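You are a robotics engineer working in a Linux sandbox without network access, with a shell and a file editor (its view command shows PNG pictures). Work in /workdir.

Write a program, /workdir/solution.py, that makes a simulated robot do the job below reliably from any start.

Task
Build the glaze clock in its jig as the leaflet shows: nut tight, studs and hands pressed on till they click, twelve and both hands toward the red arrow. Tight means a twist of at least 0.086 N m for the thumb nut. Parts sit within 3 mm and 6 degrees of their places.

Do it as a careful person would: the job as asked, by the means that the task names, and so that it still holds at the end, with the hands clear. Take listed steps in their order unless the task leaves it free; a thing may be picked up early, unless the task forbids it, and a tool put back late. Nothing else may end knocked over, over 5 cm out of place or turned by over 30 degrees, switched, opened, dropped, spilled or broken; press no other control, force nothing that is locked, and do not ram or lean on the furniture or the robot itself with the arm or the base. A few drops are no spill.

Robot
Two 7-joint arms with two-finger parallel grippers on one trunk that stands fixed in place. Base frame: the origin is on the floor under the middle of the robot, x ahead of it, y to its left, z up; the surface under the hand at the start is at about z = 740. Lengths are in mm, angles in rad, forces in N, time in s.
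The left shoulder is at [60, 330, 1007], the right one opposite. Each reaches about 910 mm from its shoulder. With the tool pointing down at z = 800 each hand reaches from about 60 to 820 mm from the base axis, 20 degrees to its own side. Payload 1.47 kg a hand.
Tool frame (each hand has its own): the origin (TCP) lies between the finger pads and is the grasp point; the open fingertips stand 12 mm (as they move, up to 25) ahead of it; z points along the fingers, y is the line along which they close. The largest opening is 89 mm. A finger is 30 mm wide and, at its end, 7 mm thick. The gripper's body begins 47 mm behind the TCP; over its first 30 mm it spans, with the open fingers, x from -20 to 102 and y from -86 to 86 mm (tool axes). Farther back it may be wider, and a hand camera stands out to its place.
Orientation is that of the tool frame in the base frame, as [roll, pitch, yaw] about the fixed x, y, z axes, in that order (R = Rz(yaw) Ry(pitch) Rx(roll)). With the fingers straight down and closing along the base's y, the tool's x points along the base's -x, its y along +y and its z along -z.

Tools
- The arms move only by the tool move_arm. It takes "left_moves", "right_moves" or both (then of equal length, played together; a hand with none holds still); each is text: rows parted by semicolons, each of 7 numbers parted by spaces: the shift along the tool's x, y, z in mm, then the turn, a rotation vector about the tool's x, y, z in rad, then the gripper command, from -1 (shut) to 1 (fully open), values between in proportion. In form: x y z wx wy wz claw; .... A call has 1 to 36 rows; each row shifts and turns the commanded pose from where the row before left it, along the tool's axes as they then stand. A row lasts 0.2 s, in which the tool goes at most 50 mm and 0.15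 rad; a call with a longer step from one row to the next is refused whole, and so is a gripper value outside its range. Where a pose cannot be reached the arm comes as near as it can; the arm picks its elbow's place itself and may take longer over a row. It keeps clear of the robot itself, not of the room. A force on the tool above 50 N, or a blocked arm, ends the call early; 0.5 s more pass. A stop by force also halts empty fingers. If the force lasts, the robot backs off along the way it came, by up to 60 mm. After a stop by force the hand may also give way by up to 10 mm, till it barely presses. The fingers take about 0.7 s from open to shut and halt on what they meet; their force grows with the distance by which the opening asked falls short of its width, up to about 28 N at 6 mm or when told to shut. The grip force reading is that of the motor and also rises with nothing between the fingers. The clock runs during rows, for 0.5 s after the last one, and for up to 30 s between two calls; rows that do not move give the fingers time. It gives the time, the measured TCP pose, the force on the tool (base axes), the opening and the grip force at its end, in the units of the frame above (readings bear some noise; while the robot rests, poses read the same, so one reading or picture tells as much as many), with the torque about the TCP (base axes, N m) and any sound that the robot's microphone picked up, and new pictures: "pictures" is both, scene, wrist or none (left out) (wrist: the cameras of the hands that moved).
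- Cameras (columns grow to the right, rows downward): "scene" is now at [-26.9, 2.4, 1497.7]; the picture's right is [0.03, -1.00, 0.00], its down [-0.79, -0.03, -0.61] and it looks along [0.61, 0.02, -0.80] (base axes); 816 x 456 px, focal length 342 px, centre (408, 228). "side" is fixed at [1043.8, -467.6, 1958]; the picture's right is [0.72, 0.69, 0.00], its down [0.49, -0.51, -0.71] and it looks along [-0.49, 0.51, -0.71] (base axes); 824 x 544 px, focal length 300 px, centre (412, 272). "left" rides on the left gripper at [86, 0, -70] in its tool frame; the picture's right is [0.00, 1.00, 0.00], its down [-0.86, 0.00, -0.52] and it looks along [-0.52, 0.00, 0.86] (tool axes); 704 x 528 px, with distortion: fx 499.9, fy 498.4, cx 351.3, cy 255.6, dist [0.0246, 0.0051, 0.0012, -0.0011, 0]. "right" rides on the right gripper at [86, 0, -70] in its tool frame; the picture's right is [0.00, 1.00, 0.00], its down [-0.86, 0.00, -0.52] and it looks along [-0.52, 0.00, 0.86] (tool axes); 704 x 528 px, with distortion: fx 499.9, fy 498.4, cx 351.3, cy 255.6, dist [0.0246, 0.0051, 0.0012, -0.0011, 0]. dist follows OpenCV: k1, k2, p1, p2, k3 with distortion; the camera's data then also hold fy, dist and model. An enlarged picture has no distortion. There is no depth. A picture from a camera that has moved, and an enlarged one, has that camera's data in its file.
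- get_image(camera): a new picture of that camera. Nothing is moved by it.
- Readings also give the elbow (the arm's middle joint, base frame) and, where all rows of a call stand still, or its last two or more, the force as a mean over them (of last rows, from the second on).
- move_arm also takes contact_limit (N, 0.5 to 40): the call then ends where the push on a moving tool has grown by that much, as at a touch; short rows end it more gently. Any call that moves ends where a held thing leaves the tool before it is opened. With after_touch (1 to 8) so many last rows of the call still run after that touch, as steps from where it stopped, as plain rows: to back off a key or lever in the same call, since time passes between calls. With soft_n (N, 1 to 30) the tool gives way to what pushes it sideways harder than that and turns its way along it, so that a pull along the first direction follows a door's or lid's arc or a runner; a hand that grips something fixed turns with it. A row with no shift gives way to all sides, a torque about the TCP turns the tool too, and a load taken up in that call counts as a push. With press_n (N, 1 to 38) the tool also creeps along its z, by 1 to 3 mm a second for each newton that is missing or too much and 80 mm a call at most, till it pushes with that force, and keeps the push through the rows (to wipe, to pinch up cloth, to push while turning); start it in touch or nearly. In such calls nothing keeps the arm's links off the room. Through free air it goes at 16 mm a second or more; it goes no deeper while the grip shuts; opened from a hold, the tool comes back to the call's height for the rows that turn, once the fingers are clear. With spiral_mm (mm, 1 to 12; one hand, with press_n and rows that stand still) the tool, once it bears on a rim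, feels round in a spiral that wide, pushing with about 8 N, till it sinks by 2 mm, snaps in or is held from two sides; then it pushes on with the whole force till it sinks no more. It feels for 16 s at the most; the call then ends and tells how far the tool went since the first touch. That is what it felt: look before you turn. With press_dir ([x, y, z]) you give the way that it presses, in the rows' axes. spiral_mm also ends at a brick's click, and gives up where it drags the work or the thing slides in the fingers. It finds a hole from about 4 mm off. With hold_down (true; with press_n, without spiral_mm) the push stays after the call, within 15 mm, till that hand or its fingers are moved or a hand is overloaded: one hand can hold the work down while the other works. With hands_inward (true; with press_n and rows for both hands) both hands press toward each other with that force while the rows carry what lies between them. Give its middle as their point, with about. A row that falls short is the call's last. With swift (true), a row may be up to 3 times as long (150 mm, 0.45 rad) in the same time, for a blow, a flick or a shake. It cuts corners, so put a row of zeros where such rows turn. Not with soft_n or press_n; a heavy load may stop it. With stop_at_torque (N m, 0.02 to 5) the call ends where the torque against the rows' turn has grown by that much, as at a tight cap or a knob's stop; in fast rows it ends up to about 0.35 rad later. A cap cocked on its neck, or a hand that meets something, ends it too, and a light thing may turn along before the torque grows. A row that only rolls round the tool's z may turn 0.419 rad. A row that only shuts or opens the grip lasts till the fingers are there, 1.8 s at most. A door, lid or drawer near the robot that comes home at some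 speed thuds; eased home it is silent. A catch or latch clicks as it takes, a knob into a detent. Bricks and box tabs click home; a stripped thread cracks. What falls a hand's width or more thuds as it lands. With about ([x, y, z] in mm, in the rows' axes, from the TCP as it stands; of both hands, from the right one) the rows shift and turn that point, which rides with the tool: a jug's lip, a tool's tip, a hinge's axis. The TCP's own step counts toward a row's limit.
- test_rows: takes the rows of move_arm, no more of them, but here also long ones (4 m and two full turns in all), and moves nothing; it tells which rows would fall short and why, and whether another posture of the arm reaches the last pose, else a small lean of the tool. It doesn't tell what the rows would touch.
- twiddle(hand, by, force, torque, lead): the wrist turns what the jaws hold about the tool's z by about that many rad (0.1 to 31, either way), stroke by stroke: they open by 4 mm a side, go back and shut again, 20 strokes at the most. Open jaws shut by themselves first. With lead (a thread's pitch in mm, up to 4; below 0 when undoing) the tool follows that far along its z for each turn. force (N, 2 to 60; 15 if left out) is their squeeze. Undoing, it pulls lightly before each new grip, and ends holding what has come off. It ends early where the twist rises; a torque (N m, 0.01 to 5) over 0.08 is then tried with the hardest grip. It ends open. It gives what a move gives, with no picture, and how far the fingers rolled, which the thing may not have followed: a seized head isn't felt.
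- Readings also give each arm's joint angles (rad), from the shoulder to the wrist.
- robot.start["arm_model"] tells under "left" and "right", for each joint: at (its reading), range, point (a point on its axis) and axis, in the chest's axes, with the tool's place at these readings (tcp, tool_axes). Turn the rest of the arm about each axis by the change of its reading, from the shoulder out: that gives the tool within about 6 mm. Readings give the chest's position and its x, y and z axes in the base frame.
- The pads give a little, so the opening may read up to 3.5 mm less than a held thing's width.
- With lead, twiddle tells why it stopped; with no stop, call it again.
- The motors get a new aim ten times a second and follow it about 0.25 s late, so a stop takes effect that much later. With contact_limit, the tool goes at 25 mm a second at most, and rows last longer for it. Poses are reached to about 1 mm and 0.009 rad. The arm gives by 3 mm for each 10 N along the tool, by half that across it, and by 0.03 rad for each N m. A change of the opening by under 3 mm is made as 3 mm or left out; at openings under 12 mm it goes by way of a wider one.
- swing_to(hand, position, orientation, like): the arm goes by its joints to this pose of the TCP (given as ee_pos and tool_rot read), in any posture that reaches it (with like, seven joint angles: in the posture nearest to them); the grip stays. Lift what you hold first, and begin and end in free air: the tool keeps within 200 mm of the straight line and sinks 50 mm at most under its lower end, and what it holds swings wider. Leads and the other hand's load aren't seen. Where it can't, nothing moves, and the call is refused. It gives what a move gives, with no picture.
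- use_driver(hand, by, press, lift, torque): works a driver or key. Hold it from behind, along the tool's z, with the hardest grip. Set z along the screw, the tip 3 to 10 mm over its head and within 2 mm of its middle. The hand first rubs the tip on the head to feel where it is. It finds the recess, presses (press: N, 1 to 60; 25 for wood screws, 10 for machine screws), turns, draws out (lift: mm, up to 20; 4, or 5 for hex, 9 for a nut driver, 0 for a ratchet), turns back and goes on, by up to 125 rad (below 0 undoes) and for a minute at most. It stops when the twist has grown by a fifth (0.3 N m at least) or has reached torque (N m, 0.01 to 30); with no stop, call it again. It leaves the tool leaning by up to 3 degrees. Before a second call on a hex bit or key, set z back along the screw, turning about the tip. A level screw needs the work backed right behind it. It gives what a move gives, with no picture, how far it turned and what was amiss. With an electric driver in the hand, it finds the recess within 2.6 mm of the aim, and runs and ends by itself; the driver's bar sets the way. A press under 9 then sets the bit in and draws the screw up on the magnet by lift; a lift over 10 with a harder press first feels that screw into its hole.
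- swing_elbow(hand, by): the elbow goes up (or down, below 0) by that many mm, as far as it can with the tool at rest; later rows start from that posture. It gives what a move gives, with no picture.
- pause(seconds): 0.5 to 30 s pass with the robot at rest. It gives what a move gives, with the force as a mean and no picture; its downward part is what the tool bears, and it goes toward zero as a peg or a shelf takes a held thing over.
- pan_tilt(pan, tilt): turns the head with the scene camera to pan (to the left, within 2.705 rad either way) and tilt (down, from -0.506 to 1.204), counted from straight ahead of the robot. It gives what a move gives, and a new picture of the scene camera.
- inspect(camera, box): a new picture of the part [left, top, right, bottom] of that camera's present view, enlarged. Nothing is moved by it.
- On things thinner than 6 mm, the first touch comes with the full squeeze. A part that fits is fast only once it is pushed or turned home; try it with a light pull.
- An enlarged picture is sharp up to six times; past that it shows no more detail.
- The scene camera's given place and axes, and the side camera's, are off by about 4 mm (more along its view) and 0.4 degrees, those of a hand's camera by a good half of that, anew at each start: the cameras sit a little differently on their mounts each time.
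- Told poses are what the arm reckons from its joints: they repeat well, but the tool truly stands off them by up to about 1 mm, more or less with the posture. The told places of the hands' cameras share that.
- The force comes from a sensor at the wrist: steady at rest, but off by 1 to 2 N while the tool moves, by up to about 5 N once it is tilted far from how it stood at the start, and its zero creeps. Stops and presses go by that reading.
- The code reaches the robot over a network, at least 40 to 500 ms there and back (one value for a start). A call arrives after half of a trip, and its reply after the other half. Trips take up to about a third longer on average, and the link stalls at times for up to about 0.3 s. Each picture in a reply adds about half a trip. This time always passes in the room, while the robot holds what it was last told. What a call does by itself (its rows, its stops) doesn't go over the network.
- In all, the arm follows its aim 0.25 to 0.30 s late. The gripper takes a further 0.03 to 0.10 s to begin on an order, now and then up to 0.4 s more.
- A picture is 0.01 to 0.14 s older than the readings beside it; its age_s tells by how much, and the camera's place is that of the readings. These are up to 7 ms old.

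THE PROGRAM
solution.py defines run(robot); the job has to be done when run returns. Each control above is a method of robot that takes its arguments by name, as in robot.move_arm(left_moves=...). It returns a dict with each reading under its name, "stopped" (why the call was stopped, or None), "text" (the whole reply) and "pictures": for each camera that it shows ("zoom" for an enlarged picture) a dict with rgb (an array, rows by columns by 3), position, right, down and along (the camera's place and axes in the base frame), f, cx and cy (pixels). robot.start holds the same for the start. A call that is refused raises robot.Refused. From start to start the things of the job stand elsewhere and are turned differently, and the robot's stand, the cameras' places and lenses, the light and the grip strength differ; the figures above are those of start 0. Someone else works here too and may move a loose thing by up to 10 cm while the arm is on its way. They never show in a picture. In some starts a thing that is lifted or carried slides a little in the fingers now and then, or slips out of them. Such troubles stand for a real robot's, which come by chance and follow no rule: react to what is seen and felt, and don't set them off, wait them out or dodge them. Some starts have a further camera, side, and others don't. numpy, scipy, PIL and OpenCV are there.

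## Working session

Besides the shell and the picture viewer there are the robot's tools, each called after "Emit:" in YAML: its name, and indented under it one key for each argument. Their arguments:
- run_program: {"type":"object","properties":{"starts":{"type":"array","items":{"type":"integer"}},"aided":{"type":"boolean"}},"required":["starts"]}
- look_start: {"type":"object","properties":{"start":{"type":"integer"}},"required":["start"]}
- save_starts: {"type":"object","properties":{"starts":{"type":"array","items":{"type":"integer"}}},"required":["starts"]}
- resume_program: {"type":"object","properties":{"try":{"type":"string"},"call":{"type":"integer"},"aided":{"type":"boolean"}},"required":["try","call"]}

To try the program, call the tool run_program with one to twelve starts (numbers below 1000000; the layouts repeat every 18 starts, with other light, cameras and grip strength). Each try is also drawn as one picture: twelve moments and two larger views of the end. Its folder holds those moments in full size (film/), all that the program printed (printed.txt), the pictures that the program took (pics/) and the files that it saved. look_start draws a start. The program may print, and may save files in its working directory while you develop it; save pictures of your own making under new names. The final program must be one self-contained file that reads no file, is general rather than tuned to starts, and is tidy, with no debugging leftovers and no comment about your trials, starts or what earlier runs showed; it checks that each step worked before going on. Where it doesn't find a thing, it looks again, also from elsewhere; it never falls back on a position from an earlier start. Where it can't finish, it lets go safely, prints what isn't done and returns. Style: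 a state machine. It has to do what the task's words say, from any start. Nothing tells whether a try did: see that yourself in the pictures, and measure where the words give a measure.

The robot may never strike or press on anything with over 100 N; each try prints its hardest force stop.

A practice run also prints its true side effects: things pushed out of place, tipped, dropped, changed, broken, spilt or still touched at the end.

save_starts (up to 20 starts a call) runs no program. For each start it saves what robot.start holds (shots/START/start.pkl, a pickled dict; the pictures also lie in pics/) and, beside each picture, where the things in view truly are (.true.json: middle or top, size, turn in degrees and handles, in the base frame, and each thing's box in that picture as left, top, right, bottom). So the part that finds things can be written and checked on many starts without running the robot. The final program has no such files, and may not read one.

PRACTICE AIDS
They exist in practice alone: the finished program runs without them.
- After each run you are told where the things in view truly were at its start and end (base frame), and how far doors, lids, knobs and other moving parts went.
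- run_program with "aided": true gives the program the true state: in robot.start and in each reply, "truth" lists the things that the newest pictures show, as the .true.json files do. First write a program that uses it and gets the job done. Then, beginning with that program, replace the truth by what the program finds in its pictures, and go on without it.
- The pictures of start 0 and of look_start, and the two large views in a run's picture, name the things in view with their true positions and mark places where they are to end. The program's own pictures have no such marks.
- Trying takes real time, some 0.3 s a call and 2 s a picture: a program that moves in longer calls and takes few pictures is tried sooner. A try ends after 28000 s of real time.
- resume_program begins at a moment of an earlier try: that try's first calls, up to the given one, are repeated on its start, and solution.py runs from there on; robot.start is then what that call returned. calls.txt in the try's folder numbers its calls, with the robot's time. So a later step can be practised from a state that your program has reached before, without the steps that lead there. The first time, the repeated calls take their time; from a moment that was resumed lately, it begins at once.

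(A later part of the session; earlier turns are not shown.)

```bash
cd /workdir && cat src/75_handling.py src/50_bench.py
```

```text
# --------------------------------------------------------------------------
# Ways of taking a part
# --------------------------------------------------------------------------

@dataclass(eq=False)
class Grip:
    """A pose of the tool in which its fingers shut on a part."""
    cost: float
    arm: Arm
    tool: np.ndarray
    width: float
    gap: float = 10.0             # how much wider than the part the fingers come down
    slide: float = 0.0            # they come down that far along the tool's x, and slide back
    goal: np.ndarray = None       # the tool's pose with the part in its place
    up: tuple = (0, 0, 1)         # the side that they come from
    room: float = 0.0             # how clear of other things they stay

    @property
    def opening(self):
        return self.width + self.gap

    def landing(self, tool):
        return tool @ pose(self.slide * X)

    def over(self, tool, height):
        return shifted(tool, height * np.array(self.up))


def fingers_at(point, yaw, width, pitch=0.0, along=0.0):
    """The tool whose fingertips reach down to a point's height, and lie over it that far along x."""
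    rotation = pointing_down(yaw, pitch)
    rise = FINGER_HALF_WIDTH * abs(math.sin(pitch)) + along * math.sin(pitch)
    return pose(point + rise * Z - rotation @ (along, 0, tip_ahead(width)), rotation)


def strain(arm, tool):
    """A cost for rolling the wrist far from the middle of its range."""
    return 0.3 * arm.posture(tool)[1] ** 2


def movement_grips(arms, frame, seat):
    """By the bush."""
    for arm, yaw in product(arms, all_yaws(30)):
        grip = fingers_at((CASE_HEIGHT + 3) * Z, yaw, 2 * BUSH_RADIUS)
        yield Grip(strain(arm, frame @ grip) + strain(arm, seat @ grip) + 3 * arms.index(arm), arm,
                   frame @ grip, 2 * BUSH_RADIUS, 16, goal=seat @ grip, up=frame[:3, 2])


def face_grips(arms, frame, seat):
    """By the rim."""
    width = RIM_OUTSIDE - RIM_INSIDE
    for arm, at, side in product(arms, all_yaws(15), (1, -1)):
        grip = fingers_at((RIM_INSIDE + width / 2) * toward(at) - 0.3 * Z, at + side * math.pi / 2,
                          width)
        yield Grip(strain(arm, frame @ grip) + strain(arm, seat @ grip) + 3 * arms.index(arm), arm,
                   frame @ grip, width, 16, goal=seat @ grip, up=frame[:3, 2])


def fitting_grips(arms, fitting, frame, seat, lowest):
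    """By the hub, with a blade between the fingers; the fingertips stay above lowest."""
    width = 2 * fitting.radius
    tips = max(fitting.tips, lowest - frame[2, 3])
    for arm, pitch in product(arms, (0, 0.1, 0.2, 0.3)):
        if fitting.blade:
            yaws = [(yaw_of(frame) + flip, yaw_of(seat) + flip) for flip in (0, math.pi)]
        else:
            yaws = [(arm.facing(place(frame)) + roll, arm.facing(place(seat)))
                    for roll in all_yaws(20)]
        for pair in yaws:
            tool, goal = [fingers_at(place(end) + tips * Z, yaw, width, pitch, -9 * (pitch > 0))
                          for end, yaw in zip((frame, seat), pair)]
            yield Grip(strain(arm, tool) + strain(arm, goal) + 12 * pitch + 0.5 * arms.index(arm),
                       arm, tool, width, goal=goal)


def peg_grip(arm, frame, floor):
    """A lying stud by its peg, with the shoulder against the fingers' edges."""
    tool = fingers_at(at_height(place(frame), floor + 2.5), heading(-frame[:3, 2]), 2 * PEG_RADIUS,
                      along=0.8 - FINGER_HALF_WIDTH)
    return Grip(-6, arm, tool, 2 * PEG_RADIUS, gap=5, slide=3.6)


def head_grips(arms, frame, floor):
    """A stud in any pose, only to lay it down elsewhere; best across its axis.

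    One that stands on its dome is best held at the edge that the tool can be tipped over.
    """
    stances = [(0, along) for along in (0, 5, -5, 9, -9)] + [
        (side * pitch, -side * along) for side in (1, -1)
        for pitch, along in ((0.17, 4), (0.17, 9), (0.35, 11), (0.52, 12.5), (0.75, 14.5))]
    middle, axis = apply(frame, STUD_MIDDLE), frame[:3, 2]
    on_dome = axis[2] < -0.5
    for yaw in heading(axis) + all_yaws(15):
        across = toward(yaw + math.pi / 2)
        reach = (apply(frame, STUD_POINTS) - middle) @ across
        centre = middle + across * (reach.max() + reach.min()) / 2
        skew = math.asin(min(abs(across @ axis), 1))
        for arm, (pitch, along) in product(arms, stances):
            tool = fingers_at(at_height(centre, floor + 1.8), yaw, np.ptp(reach), pitch, along)
            cost = (1.5 * abs(math.sin(2 * skew)) + 0.6 * skew + 3 * abs(pitch)
                    + (abs(along + 9) / 4 - 3 * axis @ toward(yaw) if on_dome else abs(along) / 12)
                    + 0.5 * strain(arm, tool) + 0.7 * arms.index(arm))
            for gap, tight in ((9, 0), (5, 1.5)):
                yield Grip(cost + tight, arm, tool, np.ptp(reach), gap)


# --------------------------------------------------------------------------
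# Taking parts, and setting them down
# --------------------------------------------------------------------------

class Handlers(Crew):
    """The crew, handling parts."""

    def room(self, tool, opening, without=(), heights=(0, 6, 14, 30, 50), up=Z):
        """How clear of things a hand stays as it comes straight down to a pose."""
        points = apply(tool, hand_points(opening)) + np.array(heights)[:, None, None] * up
        return min(self.bench.clearance(points, without).min(),
                   points[..., 2].min() - TABLE_Z + 5)

    def best_grip(self, part, grips):
        """The best of these grips, if any: clear of things, in reach, and not one that has failed."""
        best, least = None, math.inf
        for grip in sorted(grips, key=lambda grip: grip.cost):
            if grip.cost >= least:
                break
            ends = [tool for tool in (grip.tool, grip.goal) if tool is not None]
            if not all(grip.arm.nears(tool) for tool in ends):
                continue
            grip.room = min(self.room(tool, grip.opening, (part,), up=grip.up)
                            for tool in (grip.tool, grip.landing(grip.tool)))
            if part is FACE:
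                grip.room = min(grip.room, self.room(grip.goal, grip.opening, (part,)))
            failures = sum(np.abs(tool - grip.tool)[:3].max(0) @ (1, 1, 1, 0.05) < 0.8
                           for tool in self.failed_grips)
            cost = grip.cost + 0.45 * max(5 - grip.room, 0) ** 2 + 4 * failures
            if grip.room > -5 and cost < least and all(grip.arm.reaches(lifted(tool, up))
                                                       for tool in ends for up in (0, 60)):
                best, least = grip, cost
        note(f"      grip for {part.name} " + (f"cost {best.cost:.1f} -> {least:.1f} room {best.room:.1f} {best.arm.side} slide {best.slide} width {best.width:.1f} gap {best.gap} lean {np.linalg.norm(best.arm.posture(best.tool)[0]):.2f} roll {best.arm.posture(best.tool)[1]:.2f}" if best else "none"))
        return best

    def shut_on(self, part, grip):
        """Shuts the fingers on a part, after a last look from just above it; gives the tool's pose."""
        if grip is None:
            raise Setback(f"no hand can get at the {part.name}")
        arm, known = grip.arm, self.bench[part]
        wide = grip.opening + 28
        height = 30 if self.room(grip.tool, wide, (part,), (30, 45), grip.up) > 3 else 58
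        self.travel(arm, grip.over(grip.tool, height), wide)
        view = arm.view()
        turning = 0 if part in (WASHER, NUT) else 0.06
        fit = fit_outline([view], known, part.outline, [2, 2, 0, 0, 0, turning], [3, 2, 1, 0.5],
                          axes=np.eye(3))
        note("take " + part.name, view, fit, part.outline)
        note(f"      moved by {np.round(place(fit.frame) - place(known), 2)}")
        if fit.share < 0.35:
            raise Setback(f"the {part.name} is no longer where it was")
        self.bench[part] = fit.frame
        self.failed_grips.append(grip.tool)
        tool = fit.frame @ inverse(known) @ grip.tool
        arm.grip(grip.opening)
        arm.move(grip.over(grip.landing(tool), 20), step=CAREFUL)
        if arm.feel_to(grip.landing(tool)) > 2.5:
            raise Setback(f"the fingers met something beside the {part.name}")
        if grip.slide:
            arm.feel_to(tool)
        arm.grip(SHUT)
        if not arm.holds(grip.width):
            raise Setback(f"the fingers missed the {part.name}")
        return tool

    def take(self, part, grip):
        tool, frame = self.shut_on(part, grip), self.bench.frames.pop(part)
        grip.arm.load = Load(part, inverse(tool) @ frame, frame, grip.width)

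    @staticmethod
    def check_load(arm):
        if arm.empty:
            raise Setback(f"the {arm.load.part.name} has left the fingers")

    def show_load(self, arm, seat, height):
        """Holds the load over its seat and measures how it lies in the fingers; gives the view.

        Where that differs much from what was thought, it is put right and measured anew.
        """
        load = arm.load
        for attempt in range(3):
            goal = lifted(seat, height) @ inverse(load.held)
            if attempt:
                arm.move(goal, step=load.step)
            else:
                self.travel(arm, goal)
            self.check_load(arm)
            view, tool = arm.view(), arm.tool
            fit = load.fit(view, tool)
            note("held " + load.part.name, view, fit, load.part.outline)
            note(f"      held change {np.round(place(inverse(tool) @ fit.frame) - place(load.held), 2)} {np.round(turn_vector((inverse(tool) @ fit.frame @ inverse(load.held))[:3, :3]), 3)}")
            if fit.share < 0.45:
                if len(self.failed_grips) < 3:
                    raise Setback(f"the {load.part.name} does not show as it was taken")
                break
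            settled = lies_near(fit.frame, tool @ load.held, 3.5, 0.1)
            load.held = inverse(tool) @ fit.frame
            if load.askew or not arm.reaches(seat @ inverse(load.held), 0):
                raise Setback(f"the {load.part.name} has turned too far in the fingers")
            if settled:
                break
        return view.less(load.part.solids(tool @ load.held))

    def lower(self, arm, seat, height):
        """Feels the load down onto its seat from that height; where it catches, it is eased about.

        The face would be prised out of the fingers by rubbing, so it is lifted and tried again.
        """
        part, goal = arm.load.part, seat @ inverse(arm.load.held)
        force = 5 if part is FACE else 3

        def left():
            self.check_load(arm)
            note(f"      seat miss {np.round(place(arm.tool) - place(goal), 2)}")
            return arm.tool[2, 3] - goal[2, 3]

        arm.move(lifted(goal, height), step=arm.load.step)
        arm.feel_to(lifted(goal, -1.5), force)
        shifts = [np.zeros(3), *ring(2.2, 4)] if part is FACE else [np.zeros(3), *ring(1.3, 5),
                                                                    *ring(2.4, 8)]
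        while (before := left()) > part.caught:
            if not shifts:
                raise Setback(f"the {part.name} does not go into its place")
            aside = shifted(goal, shifts.pop(0))
            if part is FACE:
                arm.play(arm.between(arm.aim, lifted(aside, before + 7), FEELING))
                arm.feel_to(lifted(aside, -1.5), force)
            else:
                arm.rub(place(aside))
                if part.caught < left() < before - 1.5:
                    arm.feel_to(lifted(arm.aim, -1.5 - left()), force)

    def let_go(self, arm, gap):
        """Opens the fingers, notes where the load is left, and rises clear of it."""
        load = arm.load
        self.bench[load.part], arm.load = arm.tool @ load.held, None
        arm.grip(load.width + gap)
        arm.back_off(45 * Z)

    def lay_down(self, arm, tool, height, gap):
        """Sets the load down with the tool in that pose, feeling its way from that height."""
        self.travel(arm, lifted(tool, height))
        arm.feel_to(tool, 5 if arm.load.part is FACE else 3)
        self.let_go(arm, gap)

    def free_spots(self, near, picker):
        """Open places on the table where the picker can take a stud, the best first."""
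        jig = self.bench[JIG]
        spots = at_height(grid(150, 420, 14) + jig[:2, 3] - (15, 0), TABLE_Z + 5)
        room = np.minimum(self.bench.clearance(spots),
                          np.linalg.norm(spots[:, :2] - jig[:2, 3], axis=1) - RIM_OUTSIDE - 8)
        reach = np.linalg.norm((spots - picker.chain.shoulder)[:, :2], axis=1)
        cost = (np.linalg.norm(spots - near, axis=1) / 100 + np.maximum(56 - room, 0) / 4
                + np.maximum(np.abs(reach - 500) - 160, 0) / 5)
        return spots[np.argsort(cost)[:60]]

    def shift_stud(self, arm, picker):
        """Lays the held stud on its side in an open place, turned to suit the picker."""
        load = arm.load
        stud = apply(load.held, STUD_POINTS)
        body = np.concatenate([stud, hand_points(load.width)])

        def awkwardness(pitch):
            up = pointing_down(0, pitch)[2]
            drop = (stud @ up).min() - (body @ up).min()
            return 4 * max(abs(up @ load.held[:3, 2]) - 0.2, 0) + drop / 5 + 0.7 * abs(pitch)

        pitch = min(np.arange(-0.52, 0.95, 0.13), key=awkwardness)
        lowest = ((body - place(load.held)) @ pointing_down(0, pitch)[2]).min()
        for spot in self.free_spots(place(load.source), picker):
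            ways = []
            for yaw in wrap(all_yaws(20)):
                rotation = pointing_down(yaw_of(arm.aim) + yaw, pitch)
                tool = pose(at_height(spot, TABLE_Z + 0.6 - lowest) - rotation @ place(load.held),
                            rotation)
                again = peg_grip(picker, tool @ load.held, TABLE_Z)
                ways.append((0.3 * abs(yaw) + strain(arm, tool)
                             + 3 * max(abs(picker.posture(again.tool)[1]) - 1.9, 0), tool, again))
            for _, tool, again in sorted(ways, key=lambda way: way[0])[:8]:
                if (min(self.room(tool, load.width + 6), self.room(again.tool, 24)) > 5
                        and arm.reaches(tool) and arm.reaches(lifted(tool, 60))):
                    return self.lay_down(arm, tool, 22, 6)
        raise Setback(f"there is no room to lay the {load.part.name} down")

# --------------------------------------------------------------------------
# What lies where on the bench
# --------------------------------------------------------------------------

WORK_LOW, WORK_HIGH = np.array([-228.0, -530.0]), np.array([230.0, 530.0])   # from the jig
LEAFLET_HEIGHT = 268.0


class Leaflets:
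    """The tall cards behind the work, by the ground that they cover or hide."""

    def __init__(self, plan, taken):
        free = cv2.morphologyEx(np.uint8((plan.layer("table") > 0.5) | taken), cv2.MORPH_OPEN,
                                np.ones((5, 5), np.uint8))
        _, labels, stats, _ = cv2.connectedComponentsWithStats(free)
        table = labels == 1 + stats[1:, cv2.CC_STAT_AREA].argmax()
        beyond = np.cumsum(table[::-1], axis=0)[::-1] == 0
        beyond[:len(beyond) // 2] = False
        beyond = cv2.morphologyEx(np.uint8(beyond), cv2.MORPH_OPEN, np.ones((1, 19), np.uint8))
        self.plan = plan
        self.depth = plan.cell * (cv2.distanceTransform(beyond, cv2.DIST_L2, 5)
                                  - cv2.distanceTransform(1 - beyond, cv2.DIST_L2, 5))

    def distance(self, points):
        """They stand on thin feet and lean, so a thing may come a little way over their edges."""
        height = points[..., 2] - TABLE_Z
        over = np.minimum.reduce([6 * np.maximum(height - 1.5, 0), 11 + 0.3 * height,
                                  36 + 0.4 * np.abs(height - LEAFLET_HEIGHT)])
        points = points - np.minimum(over, 60)[..., None] * X
        outside = np.maximum(points[..., 0] - self.plan.points[-1, 0, 0], 0)
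        return -self.depth[self.plan.index(points)] - outside


class Bench:
    """The last known frame of every thing that no hand holds, and the room that they leave."""

    def __init__(self):
        self.frames = {}
        self.fitted = []
        self.leaflets = None
        self.shaft = np.zeros(3)          # where it comes through the dial, in the face's frame

    def __getitem__(self, thing):
        return self.frames[thing]

    def __setitem__(self, thing, frame):
        self.frames[thing] = frame

    def solids_of(self, things):
        return [solid for thing in things for solid in thing.solids(self[thing])]

    def solids(self, without=()):
        return self.solids_of(thing for thing in self.frames if thing not in without)

    def loose_studs(self):
        return [stud for stud in STUDS if stud not in self.fitted]

    def area(self):
        return self[JIG][:2, 3] + WORK_LOW, self[JIG][:2, 3] + WORK_HIGH

    def clearance(self, points, without=()):
        """The distance of each point from the nearest thing, the table itself aside."""
        room = np.full(points.shape[:-1], 60.0)
        flat = points.reshape(-1, 3)
        low, high = flat.min(0), flat.max(0)
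        for solid in self.solids(without):
            outside = np.maximum(np.maximum(low - place(solid.frame), place(solid.frame) - high), 0)
            if np.linalg.norm(outside) < math.hypot(solid.half_x, solid.half_y) + 80:
                room = np.minimum(room, solid.distance(points))
        return room if self.leaflets is None else np.minimum(room, self.leaflets.distance(points))

    def cover(self, plan, without=(), above=TABLE_Z, margin=1.0):
        """The cells of a plan that things higher than that stand on or hide."""
        taken = np.zeros(plan.seen.shape, bool)
        for solid in self.solids(without):
            hull = solid.hull(margin)
            if hull[:, 2].max() > above + 1:
                taken |= plan.covered(hull)
        return taken

    def floors(self):
        """What a loose part may lie on: the table (None), a board or the dial."""
        return [None] + [thing for thing in (*BOARDS, FACE) if thing in self.frames]

    def floor_height(self, floor):
        return TABLE_Z if floor is None else self[floor][2, 3]

    def floor_under(self, point):
        under = [floor for floor in self.floors()[1:] if self.floor_height(floor) < point[2] and
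                 floor.solids(self[floor])[0].distance(at_height(point, self[floor][2, 3] - 3)) < 0]
        return max(under, key=self.floor_height, default=None)

    def on_floor(self, point):
        return at_height(point, self.floor_height(self.floor_under(point + Z)))

    def seat(self, part):
        """Where a part belongs."""
        if part is MOVEMENT:
            return place(self[JIG])
        if part is FACE:
            return place(self[MOVEMENT]) + (CASE_HEIGHT + DIAL_THICKNESS) * Z
        return apply(self[FACE], part.hole if part in STUDS else self.shaft + part.seat * Z)

    def first_touch(self, part):
        """How high over its seat a part may first meet something on its way down."""
        if part is MOVEMENT:
            return POCKET_DEPTH
        if part in STUDS:
            return PEG_LENGTH + 1
        return self[MOVEMENT][2, 3] + PIN_TOP - self.seat(part)[2] + DIAL_THICKNESS * (part is FACE)

    def yaw_error(self, part):
        return wrap(yaw_of(self[part]) - yaw_of(self[JIG]))

    def within(self, plan, floor):
        """The cells of a plan that lie over that floor."""
        if floor is not None:
            level = at_height(plan.points, self.floor_height(floor) - 3)
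            return floor.solids(self[floor])[0].distance(level) < 0
        low, high = self.area()
        return (np.all((plan.points[..., :2] > low) & (plan.points[..., :2] < high), -1)
                & (self.leaflets.distance(at_height(plan.points, TABLE_Z)) > -18))

    def ground(self, plan, floor, part):
        """The cells of a plan where that floor lies open to view, but for loose studs and a part."""
        hidden = self.cover(plan, (part, floor, *self.loose_studs()), self.floor_height(floor))
        return self.within(plan, floor) & ~hidden

    def spot_studs(self, views, low, high, floor):
        plan = Plan(views, low, high, self.floor_height(floor) + STUD_RADIUS, 1.5)
        possible = plan.disc_mean(plan.seen, 13) > 0.9
        if floor is None:
            possible &= plan.disc_mean(plan.layer("table"), 24) > 0.12
            possible &= self.leaflets.distance(plan.points) > 0
        return spot_studs(plan, self.loose_studs(), self.ground(plan, floor, None), possible)

    def take_stock(self, views):
        """Notes roughly where the loose parts lie, from far pictures."""
        for fitting, y in zip(FITTINGS, POST_YS):
            self[fitting] = self[TRAY] @ pose((POST_X, y, POST_HEIGHT))
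        self.map_leaflets(views)
        for part in (FACE, MOVEMENT):
            frame = part.spot(views, *self.area(), TABLE_Z,
                              lambda plan: self.ground(plan, None, part))
            if frame is not None:
                self[part] = frame
                self.map_leaflets(views)
        for stud, spot, merit in self.spot_studs(views, *self.area(), None):
            note(f"stud {stud.name} {np.round(spot)} {merit:.2f}")
            if merit > 0.5:
                self[stud] = pose(spot - STUD_MIDDLE)

    def map_leaflets(self, views):
        plan = Plan(views, *self.area(), TABLE_Z + 1, 2)
        self.leaflets = Leaflets(plan, self.cover(plan, STUDS))

    def see_studs(self, view, centre, half, floor=None, wanted=None):
        """Notes the loose studs that a near picture shows, but gives the sighting of a wanted one."""
        sighting = Sighting()
        for stud, spot, merit in self.spot_studs([view], centre[:2] - half, centre[:2] + half, floor):
            known = stud in self.frames
            expected = known and flat_distance(spot, place(self[stud])) < 25
            if stud is not wanted and floor is not None:
                continue
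            if merit > (0.35 if expected or stud is wanted else 0.85 if known else 0.7):
                frame, score = stud.fit(view, spot, self.floor_height(floor))
                note(f"      saw {stud.name} {np.round(place(frame), 1)} axis {np.round(frame[:3, 2], 2)} merit {merit:.2f} score {score:.2f}")
                if score > 0.9 and stud is wanted:
                    sighting = Sighting(frame, merit)
                elif score > 0.9:
                    self[stud] = frame
        return sighting

    def see_on(self, floor, view, part, centre, half):
        if part in STUDS:
            return self.see_studs(view, centre, half, floor, part)
        frame = part.spot([view], centre[:2] - half, centre[:2] + half, self.floor_height(floor),
                          lambda plan: self.ground(plan, floor, part))
        return Sighting() if frame is None else part.measure(view, frame)

    def see(self, view, part, centre, half):
        """The best sighting of a loose part in a near picture, on the table or else on a thing."""
        if part is FACE:
            return FACE.see(view)
        if part is MOVEMENT:
            frame = part.spot([view], centre[:2] - half, centre[:2] + half, TABLE_Z,
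                              lambda plan: self.within(plan, None))
            return Sighting() if frame is None else part.measure(view, frame)
        best = self.see_on(None, view, part, centre, half)
        for floor in self.floors()[1:]:
            if best.merit < 0.5 and floor.solids(self[floor])[0].distance(centre) < half:
                best = max(best, self.see_on(floor, view, part, centre, half),
                           key=lambda sighting: sighting.merit)
        return best
```

```bash
cd /workdir && cat src/40_parts.py src/00_head.py
```

```text
# --------------------------------------------------------------------------
# The things of the job: their shapes, and how to find them in pictures
# --------------------------------------------------------------------------

TABLE_Z = 740.0
HERE = np.eye(4)


@dataclass
class Sighting:
    """Where a picture shows a part, and how surely, from 0 to 1."""
    frame: np.ndarray = None
    merit: float = 0.0


@dataclass(eq=False)
class Board:
    """A wooden board on the table, with its frame in the middle of its top."""
    name: str
    half_x: float
    half_y: float
    thickness: float
    marks: tuple = ()         # more of its template
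    standing: tuple = ()      # (x, y, half width, height) of what stands on it

    def template(self):
        return [("wood", grid(self.half_x - 5, self.half_y - 5, 36), 1.0),
                ("table", border(self.half_x + 13, self.half_y + 7, 25), 0.7), *self.marks]

    def outline(self, eye):
        top = Solid(HERE, self.half_x - 0.3, self.half_y - 0.3, 4, -1, -0.5)
        return hull_outline(eye, top.hull(), 8)

    def solids(self, frame):
        return [Solid(frame, self.half_x, self.half_y, 4, -self.thickness, 0)] + [
            Solid(frame @ pose((x, y, 0)), half, half, 6, 0, height)
            for x, y, half, height in self.standing]

    def find(self, plan, yaws, allowed=True):
        frame, score = plan.match(self.template(), yaws, 4, allowed)
        frame = pose(plan.views[0].slide(place(frame), TABLE_Z + self.thickness), frame[:3, :3])
        fit = fit_outline(plan.views, frame, self.outline, [8, 8, 0, 0, 0, .12], [10, 6, 3, 2], 1.0)
        return fit.frame if score > 0.6 else None


POCKET_DEPTH = 15.0
POST_X, POST_YS, POST_HEIGHT = -20, (69, 23, -23, -69), 8.0
JIG = Board("jig", 110, 75, 12, (("red", [(93, -5), (93, 5), (97, 0)], 0.4),),
            ((0, 0, 38, POCKET_DEPTH), *[(x, y, 7, 16) for x in (-50, 50) for y in (-50, 50)]))
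RACK = Board("rack", 41, 111, 12)
TRAY = Board("tray", 40, 94, 10, (("dark", [(-5, -23), (5, -23), (-5, -69), (10, -69)], 0.2),),
             tuple((POST_X, y, 6, POST_HEIGHT + 4) for y in POST_YS))
BOARDS = (JIG, RACK, TRAY)


CASE_HALF, CASE_HEIGHT = 28.0, 16.0
BUSH_RADIUS, BUSH_TOP = 4.0, 33.0
PIPE_RADIUS, PIPE_TOP = 2.65, 42.0
PIN_RADIUS, PIN_TOP = 1.5, 50.0


class Movement:
    """Its frame lies under its shaft, with x toward the hanger."""
    name = "movement"
    caught = 4.0          # it stops lower than this over its seat once it has found its way in
    askew = 0.5           # how far it may tip in the fingers and still be set there
    play = (2, 2, 1.5, .03, .03, .08)         # how it may shift and turn in the fingers
    proof = (0.6, 0.04)   # the share and the gain in closeness with which a fit shows a slip
    template = [("case", grid(23, 23, 12), 1.0), ("case", border(36, 36, 12), -0.8)]
    case = Solid(HERE, CASE_HALF, CASE_HALF, 6, 0.5, CASE_HEIGHT - 0.5).hull()
    hanger = np.array(list(product((CASE_HALF, 45), (-10.2, 10.2), (3.6, 5.4))))
    stages = ((BUSH_RADIUS, CASE_HEIGHT, BUSH_TOP - 1), (PIPE_RADIUS, BUSH_TOP + 1, PIPE_TOP - 1),
              (PIN_RADIUS, PIPE_TOP + 1, PIN_TOP - 1))
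    lettering = np.array([(x, y, CASE_HEIGHT) for x in (-19.5, -18, -16.5) for y in range(-18, 19)])

    def body(self, eye):
        """The case, and the straight sides of the bush, the pipe and the pin."""
        shaft = joined([hull_outline(eye, turned_points([(radius, low), (radius, high)]), 1.2)
                        for radius, low, high in self.stages])
        return joined([hull_outline(eye, self.case, 3), chosen(shaft, np.abs(shaft[1][:, 2]) > 0.9)])

    def outline(self, eye):
        """The body, and as much of the hanger as the case does not hide."""
        hanger = joined([hull_outline(eye, self.hanger, 2), circle((38, 0, 4.5), 4, 10)])
        at_top = hanger[0] + (eye - hanger[0]) * (CASE_HEIGHT - 4.5) / max(eye[2] - 4.5, CASE_HEIGHT)
        return joined([self.body(eye),
                       chosen(hanger, np.minimum(hanger[0][:, 0], at_top[:, 0]) > CASE_HALF + 2)])

    def solids(self, frame):
        return [Solid(frame, CASE_HALF, CASE_HALF, 6, 0, CASE_HEIGHT),
                Solid(frame @ pose(37 * X), 9, 10, 0, 0, CASE_HEIGHT),
                cylinder(frame, BUSH_RADIUS, 0, PIN_TOP)]

    def spot(self, views, low, high, floor, allowed):
        plan = Plan(views, low, high, floor + CASE_HEIGHT - 3, 2.0)
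        top, score = plan.match(self.template, all_yaws(6)[:15], 2.0, allowed(plan))
        return pose(at_height(place(top), floor), top[:3, :3]) if score > 0.5 else None

    def fit_resting(self, view, frame):
        """It lies level or, failing that, high up or askew on other things."""
        level = fit_outline([view], frame, self.body, [4, 4, .5, 0, 0, .1], [5, 3, 2, 1, 0.5])
        if level.share > 0.65:
            return level
        spread, top = [4, 4, 8, .12, .12, .1], apply(frame, CASE_HEIGHT * Z)
        fits = []
        for up, lean in product((0, 13, 26, 39), (np.zeros(3), *ring(0.2, 6), *ring(0.42, 10))):
            rotation = turn(lean) @ frame[:3, :3]
            guess = pose(view.slide(top, top[2] + up) - CASE_HEIGHT * rotation[:, 2], rotation)
            fits.append(fit_outline([view], guess, self.body, spread, [6, 4, 2.5, 1.5], 0.8))
        askew = best_fit(fit_outline([view], fit.frame, self.body, spread, [2, 1, 0.5])
                         for fit in sorted(fits, key=lambda fit: -fit.share)[:5])
        return askew if askew.share > level.share + 0.12 else level

    def measure(self, view, frame):
        """The lettering on the case lies opposite the hanger."""
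        def brightness(frame):
            shade = view.colours(apply(frame, self.lettering)).min(1).reshape(3, -1).max(0)
            return np.sort(shade)[:-10].mean()

        fit = self.fit_resting(view, frame)
        turns = [fit.frame @ flat_pose((0, 0, 0), yaw) for yaw in all_yaws(90)]
        return Sighting(max(turns, key=brightness), fit.share)


DIAL_THICKNESS = 6.4
RIM_INSIDE, RIM_OUTSIDE, RIM_TOP = 78.0, 86.0, 13.6
HOLE_CIRCLE, RING_RADIUS = 61.0, 12.5
HOLES = np.array([HOLE_CIRCLE * toward(-hour * math.tau / 12) for hour in range(12)])


class Face:
    """Its frame lies in the middle of its dial, with x toward the twelve."""
    name = "face"
    caught, askew, proof = 5.0, 0.6, (0.6, 0.04)
    play = (2, 2, 6, .08, .08, .03)
    template = [(colour, ring(9, 4, hole), 1.0) for colour, hole in zip(HOURS, HOLES)]
    rings = joined([circle(hole, RING_RADIUS, 20) for hole in HOLES])

    def outline(self, eye):
        """The coloured rings, as far as the rim does not hide them."""
        at_rim = self.rings[0] + (eye - self.rings[0]) * RIM_TOP / max(eye[2], RIM_TOP + 1)
        return chosen(self.rings, np.hypot(at_rim[:, 0], at_rim[:, 1]) < RIM_INSIDE - 1.5)

    def solids(self, frame):
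        return [cylinder(frame, RIM_OUTSIDE, -DIAL_THICKNESS, 0),
                cylinder(frame, RIM_OUTSIDE, 0, RIM_TOP, RIM_INSIDE)]

    def spot(self, views, low, high, floor, allowed):
        plan = Plan(views, low, high, floor + DIAL_THICKNESS, 2.5)
        frame, score = plan.match(self.template, all_yaws(5), 2.5, allowed(plan))
        return frame if score > 0.35 else None

    @staticmethod
    def poses_from_blots(view, layers):
        """The poses over the table that any three blots of the rings' colours allow."""
        blots = []
        for hour, layer in enumerate(layers):
            _, _, stats, middles = cv2.connectedComponentsWithStats(np.uint8(layer > 0.5))
            areas = stats[1:, cv2.CC_STAT_AREA]
            blots += [(hour, 2 * middles[1 + blot] + 1) for blot in np.argsort(-areas)[:2]
                      if areas[blot] > 60 and HOURS[hour] != "white"]
        for three in combinations(blots, 3):
            hours, middles = map(list, zip(*three))
            if len(set(hours)) == 3:
                yield from (frame for frame in view.poses_from(HOLES[hours], middles)
                            if frame[2, 2] > 0.5 and -25 < frame[2, 3] - TABLE_Z < 130)

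    def fit_anyhow(self, view, guesses=()):
        """Finds it in a near picture by its colours, wherever it is and however it is tilted."""
        pixels = np.stack(np.meshgrid(*[np.arange(1.0, size, 2) for size in view.size]), -1)
        tones, shown = Tones(view.balanced(pixels)), view.shows(pixels)
        layers = [np.float32(hour_layer(tones, colour) * shown) for colour in HOURS]
        frames = [*guesses, *self.poses_from_blots(view, layers)]
        if not frames:
            return best_fit([])
        marks = view.project([apply(frame, HOLES[:, None] + ring(9, 6)) for frame in frames])
        merit = sum((view.sample(marks[:, hour] / 2, layer) * view.shows(marks[:, hour])).sum(1)
                    for hour, layer in enumerate(layers))
        fits = [fit_outline([view], frames[best], self.outline, [5, 5, 12, .1, .1, .1],
                            [5, 4, 3, 2, 1, 0.5]) for best in np.argsort(-merit)[:6]]
        return best_fit(fit for fit in fits if fit.seen > 55)

    def see(self, view):
        """If it lies nearly flat on the table, it is taken to lie quite so."""
        fit = self.fit_anyhow(view)
        if fit.share and abs(fit.frame[2, 3] - TABLE_Z - DIAL_THICKNESS) < 3 and fit.frame[2, 2] > 0.9995:
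            flat = flat_pose(view.slide(place(fit.frame), TABLE_Z + DIAL_THICKNESS), yaw_of(fit.frame))
            fit = fit_outline([view], flat, self.outline, [4, 4, .5, 0, 0, .1], [2, 1, 0.5])
        return Sighting(fit.frame, fit.share)


MOVEMENT, FACE = Movement(), Face()
SHAFT_STAGES = ((BUSH_RADIUS, 0, 10.0), (PIPE_RADIUS, 11, 19.3), (PIN_RADIUS, 20, 27.3))


def shaft_outline(eye, lowest):
    """The shaft, from that height over the dial on."""
    parts = []
    for stage, (radius, low, high) in enumerate(SHAFT_STAGES):
        low = max(low, lowest)
        if high > low + 3:
            outline = hull_outline(eye, turned_points([(radius, low), (radius, high)]), 0.6)
            keep = outline[0][:, 2] > low + 0.5
            for radius, low, high in SHAFT_STAGES[stage + 1:]:
                keep &= ~behind(outline[0], eye, radius + 0.6, low - 1, high)
            parts.append(chosen(outline, keep))
    return joined(parts)


def fit_shaft(view, frame, lowest):
    return fit_outline([view], frame, lambda eye: shaft_outline(eye, lowest), [1, 1, 0, 0, 0, 0],
                       [2, 1, 0.5, 0.3])


STUD_RADIUS, STUD_TOP = 8.0, 15.0
PEG_RADIUS, PEG_LENGTH = 3.4, 5.6
HEAD_POINTS = turned_points([(8, 0), (7.8, 10.5), (7.4, 12), (6.2, 13.6), (4.4, 14.5), (2, 15)])
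PEG_POINTS = turned_points([(2.3, -PEG_LENGTH), (PEG_RADIUS, -3.8), (PEG_RADIUS, 0)], 16)
STUD_POINTS = np.concatenate([HEAD_POINTS, PEG_POINTS])
STUD_MIDDLE = 6.8 * Z
LYING = math.radians(91.5)
PEG_DOWN = np.diag([1.0, -1.0, -1.0])         # a stud's axes in a tool that points to its peg


def head_outline(eye):
    return hull_outline(eye, HEAD_POINTS, 1.0)


def resting_stud(view, middle, yaw, tilt, floor):
    """A stud that touches the floor, with the middle of its head in line of sight with a point."""
    rotation = turn(yaw * Z) @ turn(tilt * Y)
    lowest = ((STUD_POINTS - STUD_MIDDLE) @ rotation[2]).min()
    return pose(view.slide(middle, floor - lowest) - rotation @ STUD_MIDDLE, rotation)


class StudPatch:
    """The pixels round a stud, to judge how well a pose of it explains them."""

    def __init__(self, view, middle, colour):
        self.view = view
        self.step = view.scale(middle) / 2
        self.first = view.project(middle) - 36 * self.step
        span = np.arange(73) * self.step
        pixels = self.first + np.stack(np.meshgrid(span, span), -1)
        tones, shown = Tones(view.balanced(pixels)), view.shows(pixels)
        head, table = hour_layer(tones, colour), tones.bare_table()
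        self.head = (head - 0.25 - 0.5 * table) * shown
        grey = tones.chance("grey", BACKGROUND + tuple(c for c in HOURS if c != "white"))
        self.peg = self.head if colour == "white" else 2 * (grey - 0.35) * shown

    def region(self, frame, points):
        cells = (self.view.project(apply(frame, points)) - self.first) / self.step
        hull = cv2.convexHull(np.rint(16 * cells).astype(np.int32))
        return cv2.fillConvexPoly(np.zeros(self.head.shape, np.uint8), hull, 1, shift=4) > 0

    def score(self, frame):
        head, peg = self.region(frame, HEAD_POINTS), self.region(frame, PEG_POINTS)
        if apply(inverse(frame), place(self.view.camera))[2] < 0:
            head &= ~peg
        else:
            peg &= ~head
        return (self.head[head].sum() + self.peg[peg].sum()) / 700


class Stud:
    """Its frame lies in its shoulder, with z from the peg to the dome."""
    caught, askew, proof = 4.0, 0.13, (0.85, 0.19)
    play = (2, .3, 1, 0, .04, 0)

    def __init__(self, hour):
        self.colour, self.hole = HOURS[hour], HOLES[hour]
        self.name = self.colour + " stud"

    def outline(self, eye):
        head, peg = head_outline(eye), hull_outline(eye, PEG_POINTS, 0.7)
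        peg = chosen(peg, (peg[0][:, 2] < -0.4) & ~behind(peg[0], eye, STUD_RADIUS + 0.4, 0, 12))
        hidden = behind(head[0], eye, PEG_RADIUS + 0.7, -PEG_LENGTH, 0.4)
        return joined([chosen(head, ~hidden), peg])

    def solids(self, frame):
        return [cylinder(frame, STUD_RADIUS, 0, STUD_TOP - 1),
                cylinder(frame, PEG_RADIUS, -PEG_LENGTH, 0)]

    def fit_seated(self, view, seat):
        return fit_outline([view], seat, head_outline, [.3, .3, 3, 0, 0, 0], [3, 2, 1, 0.5])

    def fit(self, view, middle, floor):
        """Its pose where it rests about there, and a score for that; lying is the likeliest."""
        patch = StudPatch(view, middle, self.colour)
        results = []
        for tilt, step, tries in ((LYING, 15, 4), (0.8, 30, 1), (2.0, 20, 2), (2.6, 30, 2),
                                  (3.1, 360, 1)):
            lying = tilt == LYING
            spread = [0, 2, 2, .3, 0, 0] if lying else [2, 2, 2, .3, .2, 0]
            guesses = [resting_stud(view, middle, yaw, tilt, floor) for yaw in all_yaws(step)]
            for frame in sorted(guesses, key=patch.score, reverse=True)[:tries]:
                for reaches in ([2.5, 2, 1.5], [1.2, 0.8, 0.5]):
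                    fit = fit_outline([view], frame, self.outline, spread, reaches)
                    axis = fit.frame[:3, 2]
                    frame = resting_stud(view, apply(fit.frame, STUD_MIDDLE), heading(axis),
                                         LYING if lying else angle_between(axis, Z), floor)
                results.append((frame, patch.score(frame) + 0.6 * fit.share + 0.07 * lying))
        return max(results, key=lambda result: result[1])


STUDS = tuple(Stud(hour) for hour in range(12))


def spot_studs(plan, studs, allowed, possible):
    """Gives each of these studs the spot that suits its colour best, and no spot to two.

    allowed marks the cells that may show a stud, possible those where its middle may lie.
    """
    scores = [plan.spots(hour_layer(plan.tones, stud.colour) * plan.seen * allowed, 7, 11, 15)
              * possible for stud in studs]
    peaks = [peak for score in scores for peak in plan.peaks(score, 4, 14)]
    spots = []
    for point, _ in sorted(peaks, key=lambda peak: -peak[1]):
        if all(flat_distance(point, spot) > 11 for spot in spots):
            spots.append(point)
    near = np.ones((5, 5), np.uint8)
    merit = np.array([cv2.dilate(score, near)[plan.index(spots)] for score in scores])
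    rows, columns = linear_sum_assignment(-np.log(np.maximum(merit, 0.25)))
    return [(studs[row], spots[column], merit[row, column]) for row, column in zip(rows, columns)]


BLADE_HEIGHT = 2.5


@dataclass(eq=False)
class Fitting:
    """A part that goes onto the shaft; its frame lies under its hub, with x along a blade."""
    name: str
    paint: str
    radius: float
    height: float
    hole: float           # radius of the hole in its top
    tips: float           # height of the fingertips over its underside when it is held
    seat: float           # height of its place over the dial
    caught: float         # it stops lower than this over its place once the shaft is in its hole
    blade: tuple = ()     # (distance from the hub's middle, half width)
    askew, proof = 0.3, (0.75, 0.13)

    def outline(self, eye):
        hub = hull_outline(eye, turned_points([(self.radius, 0), (self.radius, self.height)]), 1.2)
        if self.hole:
            return joined([hub, circle(self.height * Z, self.hole, 14)])
        if not self.blade:
            return hub
        blade = hull_outline(eye, np.array([(x, side * half, BLADE_HEIGHT) for x, half in self.blade
                                            for side in (-1, 1)]), 1.5)
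        return joined([chosen(hub, (hub[0][:, 0] < 0) | (np.abs(hub[0][:, 1]) > 3)),
                       chosen(blade, (blade[0][:, 0] > self.radius + 2)
                              & ~behind(blade[0], eye, self.radius + 1, 0, self.height))])

    def solids(self, frame):
        solids = [cylinder(frame, self.radius, 0, self.height)]
        if self.blade:
            half = self.blade[-1][0] / 2
            solids.append(Solid(frame @ pose(half * X), half, 4, 4, 1, BLADE_HEIGHT + 0.5))
        return solids

    @property
    def play(self):
        return 1.5, .3, .7, 0, .03, .05 if self.blade else 0

    @property
    def template(self):
        parts = [(self.paint, ring(0.72 * self.radius, 8), 1.0),
                 (self.paint, ring(self.radius + 4, 12), -0.8)]
        if self.blade:
            along = np.linspace(14, self.blade[-1][0] - 8, 5)
            parts += [("dark", [(x, 0) for x in along], 1.0),
                      ("dark", [(x, y) for x in along for y in (-9, 9)], -0.8)]
        return parts

    def spot(self, views, low, high, floor, allowed):
        plan = Plan(views, low, high, floor + self.height / 2, 1.5)
        top, score = plan.match(self.template, all_yaws(6 if self.blade else 360), 1.2, allowed(plan))
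        return pose(at_height(place(top), floor), top[:3, :3]) if score > 0.45 else None

    def measure(self, view, frame):
        fit = fit_outline([view], frame, self.outline, [3, 3, 0, 0, 0, .1 if self.blade else 0],
                          [4, 2, 1, 0.5])
        return Sighting(fit.frame, fit.share)

    def fit_seated(self, view, seat):
        """It may sit on its seat, or be caught higher up the shaft."""
        fits = [fit_outline([view], lifted(seat, up), self.outline,
                            [.3, .3, 3, 0, 0, .1 if self.blade else 0], [3, 2, 1, 0.5])
                for up in (0, 5, 10)]
        return fits[0] if fits[0].share > 0.55 else best_fit(fits)


WASHER = Fitting("washer", "brass", 12, 2, 0, -2.2, 0, 5.5)
NUT = Fitting("nut", "brass", 9.6, 8, 4.2, 1.5, 2, 7.3)
HOUR_HAND = Fitting("hour hand", "dark", 6.5, 8, 0, 1.5, 11, 4.5, ((4, 2), (23, 4.5), (34, 0)))
MINUTE_HAND = Fitting("minute hand", "brass", 6.5, 10, 0, 1.5, 20, 4, ((4, 1.7), (35, 3), (50, 0)))
HANDS = (HOUR_HAND, MINUTE_HAND)
FITTINGS = (WASHER, NUT, *HANDS)

LEAFLET_ORDER = (MOVEMENT, FACE, WASHER, NUT, *STUDS, *HANDS)


"""Builds the glaze clock in its jig, as a state machine.

Lengths are in mm and angles in rad.  A pose is a 4 x 4 matrix in the base frame.
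"""
import copy
import math
from collections import Counter
from dataclasses import dataclass
from enum import Enum, auto
from itertools import combinations, product

import cv2
import numpy as np
from scipy.optimize import linear_sum_assignment
from scipy.spatial.transform import Rotation
```

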